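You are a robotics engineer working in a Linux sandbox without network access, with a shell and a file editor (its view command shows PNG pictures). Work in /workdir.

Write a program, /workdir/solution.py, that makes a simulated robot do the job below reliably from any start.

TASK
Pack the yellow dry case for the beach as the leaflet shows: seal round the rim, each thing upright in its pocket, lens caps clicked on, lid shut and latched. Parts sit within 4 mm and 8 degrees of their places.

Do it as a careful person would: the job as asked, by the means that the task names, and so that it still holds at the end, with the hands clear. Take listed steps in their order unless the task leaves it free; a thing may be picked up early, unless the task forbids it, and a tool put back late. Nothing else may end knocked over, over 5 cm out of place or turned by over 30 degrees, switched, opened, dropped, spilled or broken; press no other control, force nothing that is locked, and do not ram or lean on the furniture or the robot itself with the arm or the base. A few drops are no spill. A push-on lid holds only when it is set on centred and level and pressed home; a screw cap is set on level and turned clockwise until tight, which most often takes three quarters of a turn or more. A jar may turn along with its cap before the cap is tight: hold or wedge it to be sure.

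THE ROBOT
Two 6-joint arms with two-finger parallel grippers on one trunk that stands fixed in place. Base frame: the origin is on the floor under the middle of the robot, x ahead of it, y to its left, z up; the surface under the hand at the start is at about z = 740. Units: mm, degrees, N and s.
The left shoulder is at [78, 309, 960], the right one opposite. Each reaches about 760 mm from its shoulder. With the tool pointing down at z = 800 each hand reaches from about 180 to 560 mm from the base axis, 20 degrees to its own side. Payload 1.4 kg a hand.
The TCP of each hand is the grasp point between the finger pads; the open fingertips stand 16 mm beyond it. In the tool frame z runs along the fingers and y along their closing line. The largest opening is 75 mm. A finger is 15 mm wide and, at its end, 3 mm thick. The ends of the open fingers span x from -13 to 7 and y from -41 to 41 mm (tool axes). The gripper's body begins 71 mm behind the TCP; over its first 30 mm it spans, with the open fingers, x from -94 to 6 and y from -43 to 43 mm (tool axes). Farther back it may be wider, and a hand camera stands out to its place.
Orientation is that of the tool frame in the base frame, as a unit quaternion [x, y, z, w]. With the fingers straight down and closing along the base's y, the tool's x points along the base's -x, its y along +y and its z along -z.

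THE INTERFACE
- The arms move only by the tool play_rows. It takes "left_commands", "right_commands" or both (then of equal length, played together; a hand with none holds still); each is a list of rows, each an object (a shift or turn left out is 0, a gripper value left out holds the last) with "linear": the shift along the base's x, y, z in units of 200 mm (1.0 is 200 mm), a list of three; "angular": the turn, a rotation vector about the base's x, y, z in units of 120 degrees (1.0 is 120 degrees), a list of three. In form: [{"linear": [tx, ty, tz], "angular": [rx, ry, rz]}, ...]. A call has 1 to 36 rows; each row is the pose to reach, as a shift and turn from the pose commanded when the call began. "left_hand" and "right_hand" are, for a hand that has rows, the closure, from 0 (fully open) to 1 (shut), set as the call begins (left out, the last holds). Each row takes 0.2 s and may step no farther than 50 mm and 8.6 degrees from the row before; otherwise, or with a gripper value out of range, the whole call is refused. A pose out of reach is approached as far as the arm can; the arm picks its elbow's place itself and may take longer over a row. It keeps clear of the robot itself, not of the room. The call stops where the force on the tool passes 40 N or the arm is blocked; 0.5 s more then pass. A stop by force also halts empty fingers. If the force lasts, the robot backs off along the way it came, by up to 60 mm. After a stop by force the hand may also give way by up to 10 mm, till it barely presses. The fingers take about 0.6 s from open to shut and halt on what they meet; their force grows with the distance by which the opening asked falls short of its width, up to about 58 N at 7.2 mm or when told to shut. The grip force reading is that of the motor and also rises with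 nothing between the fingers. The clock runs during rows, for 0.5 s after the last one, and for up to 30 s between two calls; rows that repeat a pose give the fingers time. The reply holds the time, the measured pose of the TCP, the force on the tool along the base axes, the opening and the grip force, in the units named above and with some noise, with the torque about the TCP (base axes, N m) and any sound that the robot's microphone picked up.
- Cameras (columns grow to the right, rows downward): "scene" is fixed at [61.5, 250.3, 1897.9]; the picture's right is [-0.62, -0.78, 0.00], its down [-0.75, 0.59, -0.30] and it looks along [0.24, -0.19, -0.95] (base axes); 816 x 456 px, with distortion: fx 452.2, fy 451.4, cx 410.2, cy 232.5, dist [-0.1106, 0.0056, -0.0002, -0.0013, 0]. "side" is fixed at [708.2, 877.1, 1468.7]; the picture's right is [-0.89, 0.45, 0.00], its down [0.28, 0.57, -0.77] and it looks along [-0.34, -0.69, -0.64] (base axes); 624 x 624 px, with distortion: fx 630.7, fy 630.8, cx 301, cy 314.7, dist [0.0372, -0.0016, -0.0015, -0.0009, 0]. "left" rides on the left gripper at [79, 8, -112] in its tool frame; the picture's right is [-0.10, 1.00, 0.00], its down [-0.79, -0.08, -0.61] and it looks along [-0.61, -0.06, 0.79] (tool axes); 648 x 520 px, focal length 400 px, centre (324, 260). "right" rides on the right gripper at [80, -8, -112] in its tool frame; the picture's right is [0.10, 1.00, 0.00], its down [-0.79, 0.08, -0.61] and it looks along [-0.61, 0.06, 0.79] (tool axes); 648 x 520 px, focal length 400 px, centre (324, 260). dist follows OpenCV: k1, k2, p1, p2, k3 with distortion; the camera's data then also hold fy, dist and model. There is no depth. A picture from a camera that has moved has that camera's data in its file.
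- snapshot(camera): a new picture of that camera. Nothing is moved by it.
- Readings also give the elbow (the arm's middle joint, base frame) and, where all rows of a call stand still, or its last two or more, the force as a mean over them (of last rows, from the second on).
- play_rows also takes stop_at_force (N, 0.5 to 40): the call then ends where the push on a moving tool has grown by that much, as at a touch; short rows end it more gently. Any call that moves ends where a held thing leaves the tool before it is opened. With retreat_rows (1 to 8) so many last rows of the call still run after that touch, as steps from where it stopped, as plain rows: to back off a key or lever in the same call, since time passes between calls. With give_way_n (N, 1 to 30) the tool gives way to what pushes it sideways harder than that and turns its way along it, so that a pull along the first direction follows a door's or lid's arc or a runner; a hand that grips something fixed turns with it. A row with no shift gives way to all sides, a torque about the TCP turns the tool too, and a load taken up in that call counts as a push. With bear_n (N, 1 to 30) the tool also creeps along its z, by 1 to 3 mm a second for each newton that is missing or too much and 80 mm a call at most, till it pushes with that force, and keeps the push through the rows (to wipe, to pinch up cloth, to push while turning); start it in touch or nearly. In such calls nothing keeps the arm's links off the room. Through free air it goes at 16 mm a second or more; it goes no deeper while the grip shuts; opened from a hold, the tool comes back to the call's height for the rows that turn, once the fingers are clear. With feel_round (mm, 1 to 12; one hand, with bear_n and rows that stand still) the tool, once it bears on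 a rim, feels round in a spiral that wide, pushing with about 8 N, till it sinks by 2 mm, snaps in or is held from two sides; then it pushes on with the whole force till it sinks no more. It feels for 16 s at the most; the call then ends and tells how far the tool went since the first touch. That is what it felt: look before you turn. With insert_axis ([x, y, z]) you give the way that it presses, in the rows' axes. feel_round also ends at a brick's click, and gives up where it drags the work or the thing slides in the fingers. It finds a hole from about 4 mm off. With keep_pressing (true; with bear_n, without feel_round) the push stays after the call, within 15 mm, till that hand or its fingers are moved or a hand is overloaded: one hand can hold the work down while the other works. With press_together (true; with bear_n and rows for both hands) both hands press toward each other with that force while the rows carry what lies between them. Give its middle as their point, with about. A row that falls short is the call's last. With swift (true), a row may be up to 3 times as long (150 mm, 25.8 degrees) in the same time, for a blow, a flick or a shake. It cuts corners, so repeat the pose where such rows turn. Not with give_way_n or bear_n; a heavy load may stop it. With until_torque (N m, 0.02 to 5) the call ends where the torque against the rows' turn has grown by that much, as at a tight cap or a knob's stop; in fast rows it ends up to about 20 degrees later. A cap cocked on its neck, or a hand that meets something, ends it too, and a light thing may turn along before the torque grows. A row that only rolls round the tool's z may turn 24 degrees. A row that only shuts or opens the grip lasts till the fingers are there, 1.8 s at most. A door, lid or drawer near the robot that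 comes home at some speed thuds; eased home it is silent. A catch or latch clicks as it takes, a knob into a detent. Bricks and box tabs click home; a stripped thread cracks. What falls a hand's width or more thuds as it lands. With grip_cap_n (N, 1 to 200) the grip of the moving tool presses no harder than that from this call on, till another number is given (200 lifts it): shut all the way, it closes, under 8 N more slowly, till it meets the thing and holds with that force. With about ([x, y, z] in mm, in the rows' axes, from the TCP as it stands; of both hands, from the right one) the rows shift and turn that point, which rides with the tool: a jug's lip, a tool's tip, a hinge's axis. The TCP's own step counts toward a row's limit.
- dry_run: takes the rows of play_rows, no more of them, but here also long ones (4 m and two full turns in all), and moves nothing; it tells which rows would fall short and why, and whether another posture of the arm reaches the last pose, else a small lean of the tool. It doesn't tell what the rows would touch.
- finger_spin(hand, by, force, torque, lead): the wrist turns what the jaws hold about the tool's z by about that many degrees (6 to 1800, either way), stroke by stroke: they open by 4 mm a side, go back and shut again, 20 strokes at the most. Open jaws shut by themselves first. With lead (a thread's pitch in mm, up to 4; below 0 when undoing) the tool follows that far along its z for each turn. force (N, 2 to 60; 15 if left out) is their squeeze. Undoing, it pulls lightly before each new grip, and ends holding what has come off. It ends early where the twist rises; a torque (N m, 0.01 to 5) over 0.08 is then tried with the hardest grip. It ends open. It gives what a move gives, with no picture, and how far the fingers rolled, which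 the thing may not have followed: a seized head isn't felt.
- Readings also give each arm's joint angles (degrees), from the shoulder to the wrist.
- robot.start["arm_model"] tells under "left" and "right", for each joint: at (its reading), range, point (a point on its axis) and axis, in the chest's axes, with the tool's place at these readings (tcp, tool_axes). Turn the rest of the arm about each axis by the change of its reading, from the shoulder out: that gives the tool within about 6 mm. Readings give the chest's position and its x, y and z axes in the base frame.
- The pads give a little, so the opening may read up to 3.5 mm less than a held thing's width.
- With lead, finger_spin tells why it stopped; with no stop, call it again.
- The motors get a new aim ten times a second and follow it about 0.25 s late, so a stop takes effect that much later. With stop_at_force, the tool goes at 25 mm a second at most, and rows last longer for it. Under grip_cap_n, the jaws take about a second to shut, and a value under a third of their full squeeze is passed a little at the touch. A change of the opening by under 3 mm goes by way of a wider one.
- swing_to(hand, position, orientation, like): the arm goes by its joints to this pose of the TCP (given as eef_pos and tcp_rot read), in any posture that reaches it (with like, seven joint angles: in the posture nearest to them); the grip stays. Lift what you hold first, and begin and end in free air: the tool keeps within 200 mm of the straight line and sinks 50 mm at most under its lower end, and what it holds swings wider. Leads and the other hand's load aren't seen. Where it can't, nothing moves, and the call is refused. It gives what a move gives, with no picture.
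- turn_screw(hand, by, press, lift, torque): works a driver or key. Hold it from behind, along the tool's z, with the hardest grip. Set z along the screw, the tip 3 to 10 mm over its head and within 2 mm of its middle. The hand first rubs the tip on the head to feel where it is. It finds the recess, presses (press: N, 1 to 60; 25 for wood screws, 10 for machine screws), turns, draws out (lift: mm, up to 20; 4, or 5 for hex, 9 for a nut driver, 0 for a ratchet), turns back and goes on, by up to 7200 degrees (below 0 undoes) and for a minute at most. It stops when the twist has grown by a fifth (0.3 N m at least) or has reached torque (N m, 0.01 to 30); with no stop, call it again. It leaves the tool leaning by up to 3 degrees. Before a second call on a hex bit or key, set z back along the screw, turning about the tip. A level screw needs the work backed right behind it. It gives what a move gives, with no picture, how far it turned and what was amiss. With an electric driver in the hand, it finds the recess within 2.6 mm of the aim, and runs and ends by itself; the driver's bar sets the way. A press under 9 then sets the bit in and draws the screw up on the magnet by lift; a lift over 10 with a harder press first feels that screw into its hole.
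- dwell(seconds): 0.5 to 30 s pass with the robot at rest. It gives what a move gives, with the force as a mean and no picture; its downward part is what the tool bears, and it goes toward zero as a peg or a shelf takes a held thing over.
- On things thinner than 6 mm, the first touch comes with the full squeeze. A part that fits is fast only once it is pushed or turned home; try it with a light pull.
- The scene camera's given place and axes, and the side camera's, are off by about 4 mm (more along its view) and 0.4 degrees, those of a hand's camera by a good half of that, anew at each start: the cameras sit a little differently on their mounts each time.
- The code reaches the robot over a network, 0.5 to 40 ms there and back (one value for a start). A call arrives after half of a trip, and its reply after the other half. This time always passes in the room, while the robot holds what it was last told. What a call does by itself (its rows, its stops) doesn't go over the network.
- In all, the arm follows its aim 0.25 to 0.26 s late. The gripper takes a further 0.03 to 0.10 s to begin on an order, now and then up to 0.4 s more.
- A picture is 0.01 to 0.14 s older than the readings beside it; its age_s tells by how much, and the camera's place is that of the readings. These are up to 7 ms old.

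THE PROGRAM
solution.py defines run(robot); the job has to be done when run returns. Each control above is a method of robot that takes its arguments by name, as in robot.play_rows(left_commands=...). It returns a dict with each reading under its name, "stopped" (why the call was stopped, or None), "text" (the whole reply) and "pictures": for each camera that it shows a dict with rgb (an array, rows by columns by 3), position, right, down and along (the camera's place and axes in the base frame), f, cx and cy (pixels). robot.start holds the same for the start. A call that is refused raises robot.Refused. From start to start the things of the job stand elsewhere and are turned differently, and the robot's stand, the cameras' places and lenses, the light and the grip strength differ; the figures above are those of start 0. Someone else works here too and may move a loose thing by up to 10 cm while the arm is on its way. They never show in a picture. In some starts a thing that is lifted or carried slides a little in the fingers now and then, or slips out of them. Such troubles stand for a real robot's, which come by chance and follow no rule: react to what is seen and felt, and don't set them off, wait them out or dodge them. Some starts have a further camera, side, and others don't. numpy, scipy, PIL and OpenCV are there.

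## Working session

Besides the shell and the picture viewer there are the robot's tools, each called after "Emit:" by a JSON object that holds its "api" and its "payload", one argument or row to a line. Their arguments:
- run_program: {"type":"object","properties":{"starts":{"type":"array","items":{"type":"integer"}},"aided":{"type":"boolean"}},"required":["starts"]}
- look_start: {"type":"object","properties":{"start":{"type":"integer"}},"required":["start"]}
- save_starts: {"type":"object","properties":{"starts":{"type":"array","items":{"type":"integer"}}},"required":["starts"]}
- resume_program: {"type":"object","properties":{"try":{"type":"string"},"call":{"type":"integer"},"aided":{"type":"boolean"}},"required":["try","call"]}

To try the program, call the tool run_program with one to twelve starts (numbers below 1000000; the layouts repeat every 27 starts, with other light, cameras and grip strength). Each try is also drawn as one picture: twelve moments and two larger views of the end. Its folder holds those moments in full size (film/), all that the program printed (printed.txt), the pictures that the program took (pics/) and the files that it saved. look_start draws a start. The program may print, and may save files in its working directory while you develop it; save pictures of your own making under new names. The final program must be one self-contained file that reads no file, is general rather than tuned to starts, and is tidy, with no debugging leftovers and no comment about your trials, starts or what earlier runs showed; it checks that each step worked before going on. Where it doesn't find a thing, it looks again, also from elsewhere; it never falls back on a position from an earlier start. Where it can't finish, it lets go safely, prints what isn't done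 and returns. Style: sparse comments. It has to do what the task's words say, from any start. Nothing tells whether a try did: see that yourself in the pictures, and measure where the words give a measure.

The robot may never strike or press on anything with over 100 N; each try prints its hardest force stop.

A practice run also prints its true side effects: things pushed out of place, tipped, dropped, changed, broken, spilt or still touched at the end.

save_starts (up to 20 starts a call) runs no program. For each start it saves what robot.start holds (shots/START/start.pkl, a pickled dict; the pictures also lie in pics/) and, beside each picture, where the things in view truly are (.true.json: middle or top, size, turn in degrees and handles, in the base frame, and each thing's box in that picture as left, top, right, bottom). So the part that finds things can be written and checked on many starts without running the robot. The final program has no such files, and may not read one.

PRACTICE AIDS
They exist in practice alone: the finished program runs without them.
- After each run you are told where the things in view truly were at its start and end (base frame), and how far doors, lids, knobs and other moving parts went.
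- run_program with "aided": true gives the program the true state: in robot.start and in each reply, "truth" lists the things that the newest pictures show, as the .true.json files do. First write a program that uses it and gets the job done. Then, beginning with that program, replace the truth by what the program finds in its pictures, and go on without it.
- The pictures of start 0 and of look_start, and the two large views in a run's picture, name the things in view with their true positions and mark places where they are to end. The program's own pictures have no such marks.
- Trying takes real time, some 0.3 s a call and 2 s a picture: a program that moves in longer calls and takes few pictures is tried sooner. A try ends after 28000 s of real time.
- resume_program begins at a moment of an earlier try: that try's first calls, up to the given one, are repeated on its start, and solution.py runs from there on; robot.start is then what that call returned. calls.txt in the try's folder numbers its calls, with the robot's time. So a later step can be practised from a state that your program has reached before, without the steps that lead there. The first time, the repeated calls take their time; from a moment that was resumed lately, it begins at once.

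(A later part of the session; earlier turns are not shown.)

```bash
cd /workdir; cut -c1-170 runs/010*/o.txt | head -150
```

```text
27 spot name=stand radius=25 merit=1.6 q=0.72/327
27 spot name=battery radius=25 merit=1.57 q=0.69/70
27 spot name=battery radius=25 merit=1.52 q=0.64/73
27 spot name=battery radius=25 merit=1.46 q=0.64/91
29 spot name=large cap radius=25 merit=0
29 spot name=battery radius=0 merit=1.65 q=0.77/61
31 spot name=power bank radius=25 merit=1.88 q=0.96/76
31 spot name=battery radius=0 merit=1.55 q=0.73/51
33 spot name=card reader radius=25 merit=1.86 q=0.95/25
33 spot name=battery radius=0 merit=1.52 q=0.65/59
36 spot name=canister radius=25 merit=0.49 q=0.04/15
36 spot name=small cap radius=25 merit=1.83 q=0.98/130
38 spot name=macro lens radius=25 merit=1.65 q=0.83/51
38 spot name=small cap radius=0 merit=1.64 q=0.89/101
40 spot name=seal radius=25 merit=1.63 q=0.94/342
40 spot name=macro lens radius=0 merit=1.39 q=0.64/60
40 spot name=small cap radius=0 merit=1.57 q=0.85/100
42 spot name=wide lens radius=25 merit=1.14 q=0.47/111
42 spot name=macro lens radius=0 merit=1.19 q=0.50/62
42 spot name=macro lens radius=115 merit=1.19 q=0.50/62
45 spot name=large cap radius=125 merit=0.46 q=0.01/129
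47 spot name=large cap radius=125 merit=0.56 q=0.06/33
53 spot name=large cap radius=30 merit=1.0 q=0.33/151
56 spot name=large cap radius=30 merit=0
61 spot name=large cap radius=30 merit=0.97 q=0.24/121
64 spot name=large cap radius=30 merit=0
67 spot name=large cap radius=30 merit=0
70 spot name=large cap radius=130 merit=0.59 q=0.04/113
72 spot name=large cap radius=130 merit=0
74 spot name=large cap radius=130 merit=0.5 q=0.00/28
76 spot name=large cap radius=130 merit=0
78 spot name=large cap radius=130 merit=0
80 spot name=large cap radius=130 merit=0.51 q=0.05/116
82 spot name=large cap radius=130 merit=0.55 q=0.05/84
84 spot name=large cap radius=130 merit=0
86 spot name=large cap radius=130 merit=0
89 spot name=large cap radius=130 merit=0.67 q=0.05/64
91 spot name=large cap radius=130 merit=0
93 spot name=large cap radius=130 merit=0
95 spot name=large cap radius=130 merit=0.82 q=0.23/74
97 spot name=large cap radius=130 merit=0
99 spot name=large cap radius=130 merit=0
101 spot name=large cap radius=130 merit=1.79 q=0.93/173
103 spot name=canister radius=125 merit=0.8 q=0.27/26
105 spot name=canister radius=125 merit=0.88 q=0.10/22
111 spot name=canister radius=30 merit=1.11 q=0.44/10
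114 spot name=canister radius=30 merit=0.65 q=0.14/31
116 spot name=canister radius=30 merit=1.42 q=0.64/47
116 spot name=power bank radius=0 merit=1.85 q=0.90/75
116 spot name=card reader radius=0 merit=1.78 q=0.87/44
116 spot name=battery radius=0 merit=1.75 q=0.88/42
116 spot name=battery radius=0 merit=1.68 q=0.86/73
119 spot name=wide lens radius=125 merit=1.12 q=0.47/122
121 spot name=wide lens radius=125 merit=1.54 q=0.75/144
121 ck 
121 plan name=wide lens hand=left cost=0.3 last=True tilt=0
123 spot name=wide lens radius=0 merit=1.54 q=0.74/238
123 spot name=large cap radius=0 merit=1.84 q=0.96/242
125 at grip miss=[-0.1 -0.1 -0.3 -0.1 0.1 -0.1]
126 gripped width=54.0 slid=[0.1 -0. 0.3 0. 0.1 0. ] force=58.2
130 case d=[-1. -0.7 0. -0.2 -0.2 -0.1] q=0.86/241
130 held name=wide lens q=[(0.84), (0.84)] d=[-0.1 -0.2 -0.1 -0.4 0.6 -0. ] q=0.84/284
133 case d=[-2. 0.2 0.7 -0.2 -0.3 0.2] q=0.85/212
133 held name=wide lens q=[(0.8), (0.8)] d=[-0. 0. 0.1 -0. 0. -0. ] q=0.80/286
137 over off=[0.2 -0.2 26.6 0.2 -0.1 0.2] lead=[0.2 1. 1.5 -0. 0.2 -0.2]
138 down off=[-0.1 0. 18.1 0.3 -0.2 0.2] sunk=5.7 lead=[0.1 0.7 0. 0.1 0.3 -0.2]
139 home off=[0.4 -0.1 -0.3 0.3 -0.2 0.2] lead=[0.3 0.2 -1.7 0.2 0.3 -0. ]
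143 inspect name=wide lens off=[-0.7 -0. -0.5 -0.3 0.7 0. ] q=0.80/146
143 ck 
143 plan name=macro lens hand=left cost=0.0 last=True tilt=0
145 spot name=macro lens radius=0 merit=1.37 q=0.50/92
147 at grip miss=[-0.5 0.1 -0.1 0.1 0.1 -0. ]
148 gripped width=46.0 slid=[0.3 0. 0.1 -0. -0. 0. ] force=57.6
152 case d=[-0.6 -0. 0.4 -0.2 -0.2 0.1] q=0.93/190
152 held name=macro lens q=[(0.48), (0.49)] d=[0.4 -0.1 0.5 -0.1 -1. 0. ] q=0.48/96
156 case d=[1.4 -1.2 1.2 -0.1 -0.3 -0.2] q=0.94/152
156 held name=macro lens q=[(0.6), (0.59)] d=[0.2 0.1 -0.3 -0.4 0.4 0. ] q=0.60/98
160 over off=[-0.7 -0.2 26.5 -0. -0.1 0.2] lead=[-0.1 0.4 0.9 0.2 -0.1 -0.2]
161 down off=[-0.5 0.7 18.1 0.1 -0.1 0.3] sunk=5.7 lead=[-0.8 0.6 -0.7 0.2 0.1 -0.4]
162 home off=[-0.3 0.2 0.8 -0. -0.1 0.3] lead=[-0.2 -0.4 -2.8 0.1 -0. -0. ]
166 inspect name=macro lens off=[0.1 -0.1 1.2 -0.1 0.8 0. ] q=0.66/57
166 ck 
166 plan name=power bank hand=right cost=0.0 last=True tilt=5
169 spot name=power bank radius=0 merit=1.85 q=0.93/131
169 spot name=card reader radius=0 merit=1.74 q=0.83/54
169 spot name=battery radius=0 merit=1.49 q=0.62/112
169 spot name=canister radius=0 merit=1.44 q=0.68/88
172 at grip miss=[0.1 -0.2 0.7 -0. -0.2 -0.1]
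173 gripped width=20.5 slid=[-0.3 -0. -0.6 0. -0.2 0. ] force=58.5
177 case d=[0.8 0.6 0.7 -0.1 0.1 0.1] q=0.94/315
177 held name=power bank q=[(0.93), (0.94)] d=[-0.4 0. -0.8 0.2 1. -0.3] q=0.93/105
180 case d=[0.5 0.1 0.4 -0. 0.1 0. ] q=0.93/303
180 held name=power bank q=[(0.92), (0.92)] d=[0. 0. -0.3 0.1 0. -0.1] q=0.92/104
184 over off=[0.5 -0.6 27.5 -0.1 -0.1 0.2] lead=[0.2 0.2 0.4 -0.1 0.1 -0.2]
185 down off=[0.6 -0.1 18.8 0. 0.1 0.2] sunk=5.0 lead=[0.6 -0. -0.9 0.1 -0. -0.2]
186 home off=[-0.3 0.1 1. -0.2 0.2 0.2] lead=[0.3 0.1 -3. 0.3 0.2 -0.2]
190 inspect name=power bank off=[-1. -0.1 2.8 0.5 -0.4 0.1] q=0.92/98
190 ck 
190 plan name=phone hand=right cost=0.1 last=True tilt=10
192 spot name=phone radius=0 merit=1.7 q=0.84/134
192 spot name=card reader radius=0 merit=1.62 q=0.83/48
192 spot name=battery radius=0 merit=1.43 q=0.78/65
196 at grip miss=[0.3 0.3 0.5 -0. 0.2 0.2]
197 gripped width=8.6 slid=[-0.3 -0. -0.5 -0. 0. -0. ] force=58.4
201 case d=[0.5 0.3 0.5 0.1 0.1 0.1] q=0.85/242
201 held name=phone q=[(0.88), (0.89)] d=[0.1 -0.9 -0.1 2.4 0.2 -0.3] q=0.88/109
205 case d=[0.4 0.1 -0.2 0. 0.2 0.1] q=0.94/215
205 held name=phone q=[(0.73), (0.74)] d=[0.1 -0.1 -0.3 1.5 0.1 -0.3] q=0.73/110
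209 over off=[-0.1 0.5 27.9 0.1 -0.2 0.1] lead=[-0.7 1.2 -5.5 0.6 0.8 -0.1]
210 down off=[0.7 0.4 25.9 0.2 -0.1 0.1] sunk=-2.1 lead=[-0.4 2.2 -13.5 0.4 1. -0. ]
212 case d=[1. -0.6 -2.1 -0. 0. 0.1] q=0.95/211
212 held name=phone q=[(0.7), (0.72)] d=[0.3 -0. -0.1 0.5 -0.3 0. ] q=0.70/111
213 over off=[-1.4 0.7 27.8 -0.2 0.4 0. ] lead=[-1.5 1.7 -12.7 0.1 1.1 -0.2]
214 down off=[-0.7 -1.3 24.9 -0.4 0.3 -0. ] sunk=-1.1 lead=[0.4 2.4 -19.7 0.2 0.8 -0.1]
216 case d=[-0.2 -2. -2.9 -0. -0.1 0.3] q=0.93/209
216 held name=phone q=[(0.73), (0.74)] d=[0.2 0. -0. 0. 0.2 -0.1] q=0.73/110
217 over off=[0.4 0.5 26.8 -0.1 0. -0.2] lead=[-0.6 1.3 -18.3 -0.2 0.4 -0. ]
218 down off=[2.5 -1.8 20.3 -0.2 -0.3 -0.2] sunk=3.5 lead=[1.6 3.2 -21.8 0.1 0.3 -0. ]
220 case d=[1. -3.5 -4. -0. -0.3 0.3] q=0.91/209
220 held name=phone q=[(0.73), (0.74)] d=[0.1 0. -0. -0.1 0.1 -0.2] q=0.73/110
221 over off=[-0.2 1.4 27.1 0.3 0. -0.1] lead=[0.7 3.4 -20.1 0.2 0.7 0.3]
222 down off=[1.2 -0.5 21.2 0.1 -0.3 -0.1] sunk=2.6 lead=[2.5 4.4 -24.2 0.5 0.6 0.4]
Traceback (most recent call last):
  File "solution.py", line 1674, in run
    try: globals().get('main',_run)(REC)
         ~~~~~~~~~~~~~~~~~~~~~~~~~~^^^^^
  File "solution.py", line 1680, in main
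    if 'cap' not in p[0]: pack(w,p);NOTE('ck',world=w)
                          ~~~~^^^^^
  File "solution.py", line 1628, in pack
    insert(world, hold)
    ~~~~~~^^^^^^^^^^^^^
  File "solution.py", line 1596, in insert
    raise Setback("the %s does not go in" % thing.name)
<run_path>.Setback: the phone does not go in
222 cpu 34
```

```bash
cd /workdir && ls && wc -l src/*.py dev/*.py && cat src/a_geom.py src/b_shapes.py
```

```text
armerr.py
case.pkl
casedim.py
dev
dims.py
ed.py
feas.py
fitcase.py
fs.py
lay.py
lib.py
lsd.py
m.py
mkw.py
mont.py
pics
pm.py
runs
shots
solution.py
src
start0
t.py
t2.py
  136 src/a_geom.py
  112 src/b_shapes.py
  143 src/c_plan.py
  421 src/d_vision.py
  138 src/e_arm.py
  359 src/f_world.py
  145 src/g_grasp.py
  179 src/h_pack.py
   34 dev/e1.py
   26 dev/e2.py
   26 dev/e3.py
    6 dev/e4.py
   40 dev/kin0.py
   29 dev/mv0.py
   43 dev/rec.py
   55 dev/vis0.py
 1892 total
"""Packs the dry case in the leaflet's order, shuts the lid and latches it.

The scene camera finds the things roughly. The hand cameras fit edge models of the
case and of each thing; the case also serves as the target that calibrates the arms.
Lengths are in mm, angles in degrees, poses are 4 x 4 matrices.
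"""
import itertools
from functools import lru_cache

import cv2
import numpy as np
from numpy.linalg import inv, norm
from scipy.sparse.csgraph import dijkstra
from scipy.spatial import ConvexHull
from scipy.spatial.transform import Rotation

RAD = np.pi / 180
HANDS = ("left", "right")
TABLE_Z = 740.0
HOVER = 55.0


# ---------------------------------------------------------------- geometry

def rot(axis, angle):
    """Rotation about axis 0, 1 or 2; the angle may be an array."""
    a = np.asarray(angle, float) * RAD
    i, j = (axis + 1) % 3, (axis + 2) % 3
    T = np.zeros(a.shape + (4, 4))
    T[..., axis, axis] = T[..., 3, 3] = 1
    T[..., i, i] = T[..., j, j] = np.cos(a)
    T[..., j, i], T[..., i, j] = np.sin(a), -np.sin(a)
    return T


def shift(x=0.0, y=0.0, z=0.0):
    T = np.eye(4)
    T[:3, 3] = x, y, z
    return T


def flat(x, y, yaw=0.0, z=TABLE_Z):
    return shift(x, y, z) @ rot(2, yaw)


def tool(point, yaw, tilt=0.0, roll=0.0):
    """Fingers down, the camera looking along yaw, the tips leant that way by tilt."""
    return shift(*point) @ rot(2, yaw) @ rot(0, roll) @ rot(1, 180 - tilt)


def exp6(v):
    T = shift(*v[:3])
    T[:3, :3] = cv2.Rodrigues(np.array(v[3:], float) * RAD)[0]
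    return T


def log6(T):
    return np.r_[T[:3, 3], Rotation.from_matrix(T[:3, :3]).as_rotvec() / RAD]


def gap(A, B):
    """Shift and turn from A to B, in base axes."""
    return np.r_[B[:3, 3] - A[:3, 3], log6(B @ inv(A))[3:]]


def nudged(T, v):
    N = exp6(v) @ T
    N[:3, 3] = T[:3, 3] + v[:3]
    return N


def apply(T, P):
    return np.asarray(P, float) @ T[:3, :3].T + T[:3, 3]


def yaw_of(T):
    return np.arctan2(T[1, 0], T[0, 0]) / RAD


def lean_of(T):
    return np.arccos(np.clip(T[2, 2], -1, 1)) / RAD


def wrap(angle, period=360):
    return (angle + period / 2) % period - period / 2


# ---------------------------------------------------------------- kinematics

SIGN = {"left": -1, "right": 1}
UPPER_ARM, FOREARM, WRIST_LINK, SHOULDER_OUT, ELBOW_KINK = 264.0, 252.24, 73.8, 20.0, 13.76
WRIST = np.array([-44.0, 0.0, -166.5])
JOINT_LOW = np.array([-100, -60, 14, -88, -88, -118.0])
JOINT_HIGH = np.array([100, 115, 172, 88, 88, 118.0])


def shoulder(hand):
    return np.array([60.0, -300.0 * SIGN[hand], 960.0])


def links(hand, q):
    """Frames at the shoulder, elbow, forearm's end, wrist and TCP."""
    q = np.asarray(q, float)
    top = shift(*shoulder(hand)) @ rot(2, q[..., 0]) @ shift(SHOULDER_OUT) @ rot(1, q[..., 1])
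    elbow = top @ shift(z=UPPER_ARM) @ rot(1, q[..., 2] - ELBOW_KINK)
    fore = elbow @ shift(z=FOREARM) @ rot(1, q[..., 3] + ELBOW_KINK)
    wrist = fore @ shift(z=WRIST_LINK)
    return top, elbow, fore, wrist, wrist @ rot(0, -q[..., 4]) @ rot(2, q[..., 5]) @ shift(*-WRIST)


def fk(hand, q):
    return links(hand, q)[-1]


def ik(hand, T):
    """Joint angles for poses of the TCP; out of reach, the elbow comes out below its range."""
    x, z = T[..., :3, 0], T[..., :3, 2]
    w = T[..., :3, 3] + T[..., :3, :3] @ WRIST - shoulder(hand)
    az = np.arctan2(w[..., 1], w[..., 0])
    c, s = np.cos(az), np.sin(az)
    pitch = np.arctan2(z[..., 0] * c + z[..., 1] * s, z[..., 2]) % (2 * np.pi)
    side = np.arcsin(np.clip(z[..., 1] * c - z[..., 0] * s, -1, 1))
    r = np.hypot(w[..., 0], w[..., 1]) - SHOULDER_OUT - WRIST_LINK * np.sin(pitch)
    h = w[..., 2] - WRIST_LINK * np.cos(pitch)
    bend = (r * r + h * h - UPPER_ARM ** 2 - FOREARM ** 2) / (2 * UPPER_ARM * FOREARM)
    e = np.arccos(np.clip(bend, -1, 1)) - np.maximum(bend - 1, 0)
    lean = np.arctan2(r, h) - np.arctan2(FOREARM * np.sin(e), UPPER_ARM + FOREARM * np.cos(e))
    e = e + ELBOW_KINK * RAD
    x0 = np.stack([np.cos(pitch) * c, np.cos(pitch) * s, -np.sin(pitch)], -1)
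    spin = np.arctan2((np.cross(x0, x) * z).sum(-1), (x0 * x).sum(-1))
    return np.stack([az, lean, e, pitch - lean - e, side, spin], -1) / RAD


def slack(q):
    """Distance of the nearest joint from the end of its range; a nearly straight elbow counts less."""
    return np.minimum((q - JOINT_LOW) * [1, 1, 0.4, 1, 1, 1], JOINT_HIGH - q).min(-1)


# ---------------------------------------------------------------- the things

# Colours are red, green and blue as fractions of the table's grey.
GREY, FOAM, BLACK = (1, 1, 1), (0.62, 0.63, 0.65), (0.17, 0.16, 0.15)
YELLOW, TEAL, BLUE = (1.38, 0.9, 0.14), (0.19, 0.58, 0.6), (0.44, 0.78, 1.1)
WHITE, WOOD, PAPER = (1.6, 1.57, 1.5), (1.0, 0.75, 0.5), (1.38, 1.36, 1.22)
SILVER, CHARCOAL = (0.7, 0.64, 0.6), (0.24, 0.22, 0.2)
POCKET_DARK, POCKET_FLOOR = (0.25, 0.27, 0.3), (0.45, 0.65, 0.78)


def block(a, b, z0, z1, r=0.0, at=(0, 0)):
    """Corner points of a box with half sides a and b, its edges rounded by r."""
    fan = np.array([d for d in itertools.product((0, 1), repeat=3) if any(d)]
                   + list(itertools.permutations((0, 0.414, 1)))) if r else np.ones((1, 3))
    corner = np.array([a, b, (z1 - z0) / 2]) - r + r * fan / norm(fan, axis=1)[:, None]
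    return np.vstack([corner * s for s in itertools.product((-1, 1), repeat=3)]) + [*at, (z0 + z1) / 2]


def rings(*profile, at=(0, 0)):
    a = np.arange(60) * 6 * RAD
    return np.vstack([np.c_[at[0] + r * np.cos(a), at[1] + r * np.sin(a), z + 0 * a] for r, z in profile])


UP, FRONT = (0, 0, 1), (0, -1, 0)


class Shape:
    """Convex parts (points, colour, the side they are seen from) in painting order."""

    def __init__(self, size, parts, turn=180):
        self.size = np.array(size, float)
        self.parts = [(p[0], np.array(p[1], float), p[2] if len(p) > 2 else None) for p in parts]
        self.turn = turn
        self.is_round = turn == 0
        self.height = self.size[2]


def cap_shape(r, colour):
    return Shape((2 * r, 2 * r, 13), [
        (rings((r - 0.2, 0), (r - 0.2, 11.4), (r - 1.6, 13)), BLACK),
        (rings((r - 4.9, 13)), colour, UP), (rings((r - 7.3, 13)), BLACK, UP)], 0)


SEAL_BARS = ([(2.9, 88, (x, 0)) for x in (-132.6, 132.6)] + [(131, 2.9, (0, y)) for y in (-89.6, 89.6)]
             + [(11.5, 8.4, (x, 0)) for x in (-145, 145)])

SHAPES = {
    "seal": Shape((314, 186, 12), [(block(a, b, 0.2, 11.8, 1, at), TEAL) for a, b, at in SEAL_BARS]),
    "wide lens": Shape((55, 55, 54), [
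        (rings((27.2, 0), (27.7, 1), (27.7, 7.2)), CHARCOAL), (rings((27.7, 7.2), (27.7, 26.6)), SILVER),
        (rings((27.7, 26.6), (27.7, 41.2)), CHARCOAL), (rings((27.7, 41.2), (27.7, 43), (24.7, 46.5)), SILVER),
        (rings((22.6, 46.5), (22.6, 52.8)), SILVER), (rings((22.6, 52.8)), BLACK, UP)], 0),
    "macro lens": Shape((47, 47, 62), [(rings((23.1, 0), (23.6, 1), (23.6, 53.7), (21, 55)), CHARCOAL),
                                       (rings((18.9, 55), (18.9, 61)), CHARCOAL)], 0),
    "large cap": cap_shape(27.5, WHITE),
    "small cap": cap_shape(23.5, BLUE),
    "power bank": Shape((94, 21, 58), [(block(46.5, 10.2, 0.4, 57.3, 3.6), (1.2, 0.55, 0.27))]),
    "phone": Shape((132, 9, 66), [(block(65.2, 4.1, 0.5, 65, 2.7), (0.4, 0.58, 0.63)),
                                  (block(62.5, 0, 3, 62.3, at=(0, -4.1)), (0.22, 0.17, 0.12), FRONT)], 360),
    "battery": Shape((18, 36, 52), [
        (block(8.5, 17.5, 0.3, 51.6, 1), (0.42, 0.42, 0.43)),
        *[(block(0, 16.8, 40.5, 51, at=(8.5 * s, 0)), (0.38, 0.58, 0.76), (s, 0, 0)) for s in (-1, 1)],
        (block(8.3, 17.3, 50.6, 51.5), BLUE, UP)]),
    "canister": Shape((24, 24, 46), [(rings((11.6, 0), (12, 0.5), (12, 44.3), (11.6, 44.8)), (1.0, 0.95, 0.88)),
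                                     (rings((11.8, 44.6)), WHITE, UP)], 0),
    "card reader": Shape((13, 26, 46), [(block(6.4, 12.7, 0.1, 45.8, 3), (0.92, 0.31, 0.32))]),
    "card": Shape((24, 2.2, 32), [(block(11.8, 1, 0, 32, 0.5), (0.3, 0.38, 0.66)),
                                  (block(10, 0, 9, 30, at=(0, -1)), (0.9, 0.85, 0.8), FRONT)], 360),
    "stand": Shape((160, 90, 18), [
        (block(80, 45, 0, 18, 2), WOOD), (block(65, 4, 18, 69, at=(0, 25)), (0.28, 0.28, 0.25)),
        (block(65, 4, 69, 71, at=(0, 25)), (0.4, 0.58, 0.63))], 360),
}

LIP, LIP_OUTER, BODY = (125, 82), (129, 86), (137, 94)
LIP_Z, FOAM_Z, LEDGE_Z, FLOOR_Z = 45.0, 29.8, 29.0, 6.0
HINGE, LID_OPEN = (0, 101, 48), 122
LATCH_X, LATCH_Y, LATCH_Z, LATCH_OPEN = 68, -100.5, 22, 65
STAND_FLOOR_Z, CAP_DEPTH = 6, 7
STAND_SLOTS = [("phone", 0, 25), ("card", -40, -25), ("card", 40, -25)]

# In the leaflet's order: what goes where in the case, and the height of its foot.
PLACES = [("wide lens", -84, 39, FLOOR_Z), ("macro lens", -84, -41, FLOOR_Z),
          ("large cap", -84, 39, FLOOR_Z + 47), ("small cap", -84, -41, FLOOR_Z + 55),
          ("power bank", 16, 11, FLOOR_Z), ("phone", 38, 55, FLOOR_Z),
          ("battery", -27, -44, FLOOR_Z), ("battery", 2, -44, FLOOR_Z), ("battery", 31, -44, FLOOR_Z),
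          ("canister", 98, 11, FLOOR_Z), ("card reader", 62, -44, FLOOR_Z),
          ("card", 98, -24, 16.0), ("card", 98, -56, 16.0)]
POCKETS = [place for place in PLACES if "cap" not in place[0]]


def lid_frame(angle):
    return shift(*HINGE) @ rot(0, -angle) @ inv(shift(*HINGE))


def latch_frame(side, angle):
    return shift(side * LATCH_X, LATCH_Y, LATCH_Z) @ rot(0, angle)


CASE = Shape((274, 188, LIP_Z), [
    *[(apply(lid_frame(LID_OPEN), block(a, b, 41, 47, at=at)), YELLOW) for a, b, at in SEAL_BARS[:4]],
    *[(apply(latch_frame(side, LATCH_OPEN), block(15, 2, 0, 50)), BLACK) for side in (-1, 1)],
    (block(*BODY, 0, LEDGE_Z), YELLOW), (block(*LIP_OUTER, LEDGE_Z, LIP_Z), YELLOW),
    (block(LIP[0] - 2, LIP[1] - 2, 38, 38), (0.48, 0.5, 0.54))], 360)
LEAFLET_LEAN = rot(0, -30)
LEAFLET_PRINT = [(-72, 285, 128, 8), (-152, 112, 20, 16), (-51, 128, 47, 29), (42, 128, 38, 31), (143, 128, 40, 31),
                 *[(x, z, a, b) for x in (-152, -51, 51, 152) for z, a, b in ((45, 40, 28), (203, 20, 16))]]
LEAFLET = Shape((424, 150, 0), [
    (apply(LEAFLET_LEAN, block(212, 0, 0, 298)), PAPER),
    *[(apply(LEAFLET_LEAN, block(a, 0, z - b, z + b, at=(x, 0))), (0.68, 0.63, 0.54))
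      for x, z, a, b in LEAFLET_PRINT]], 360)
```

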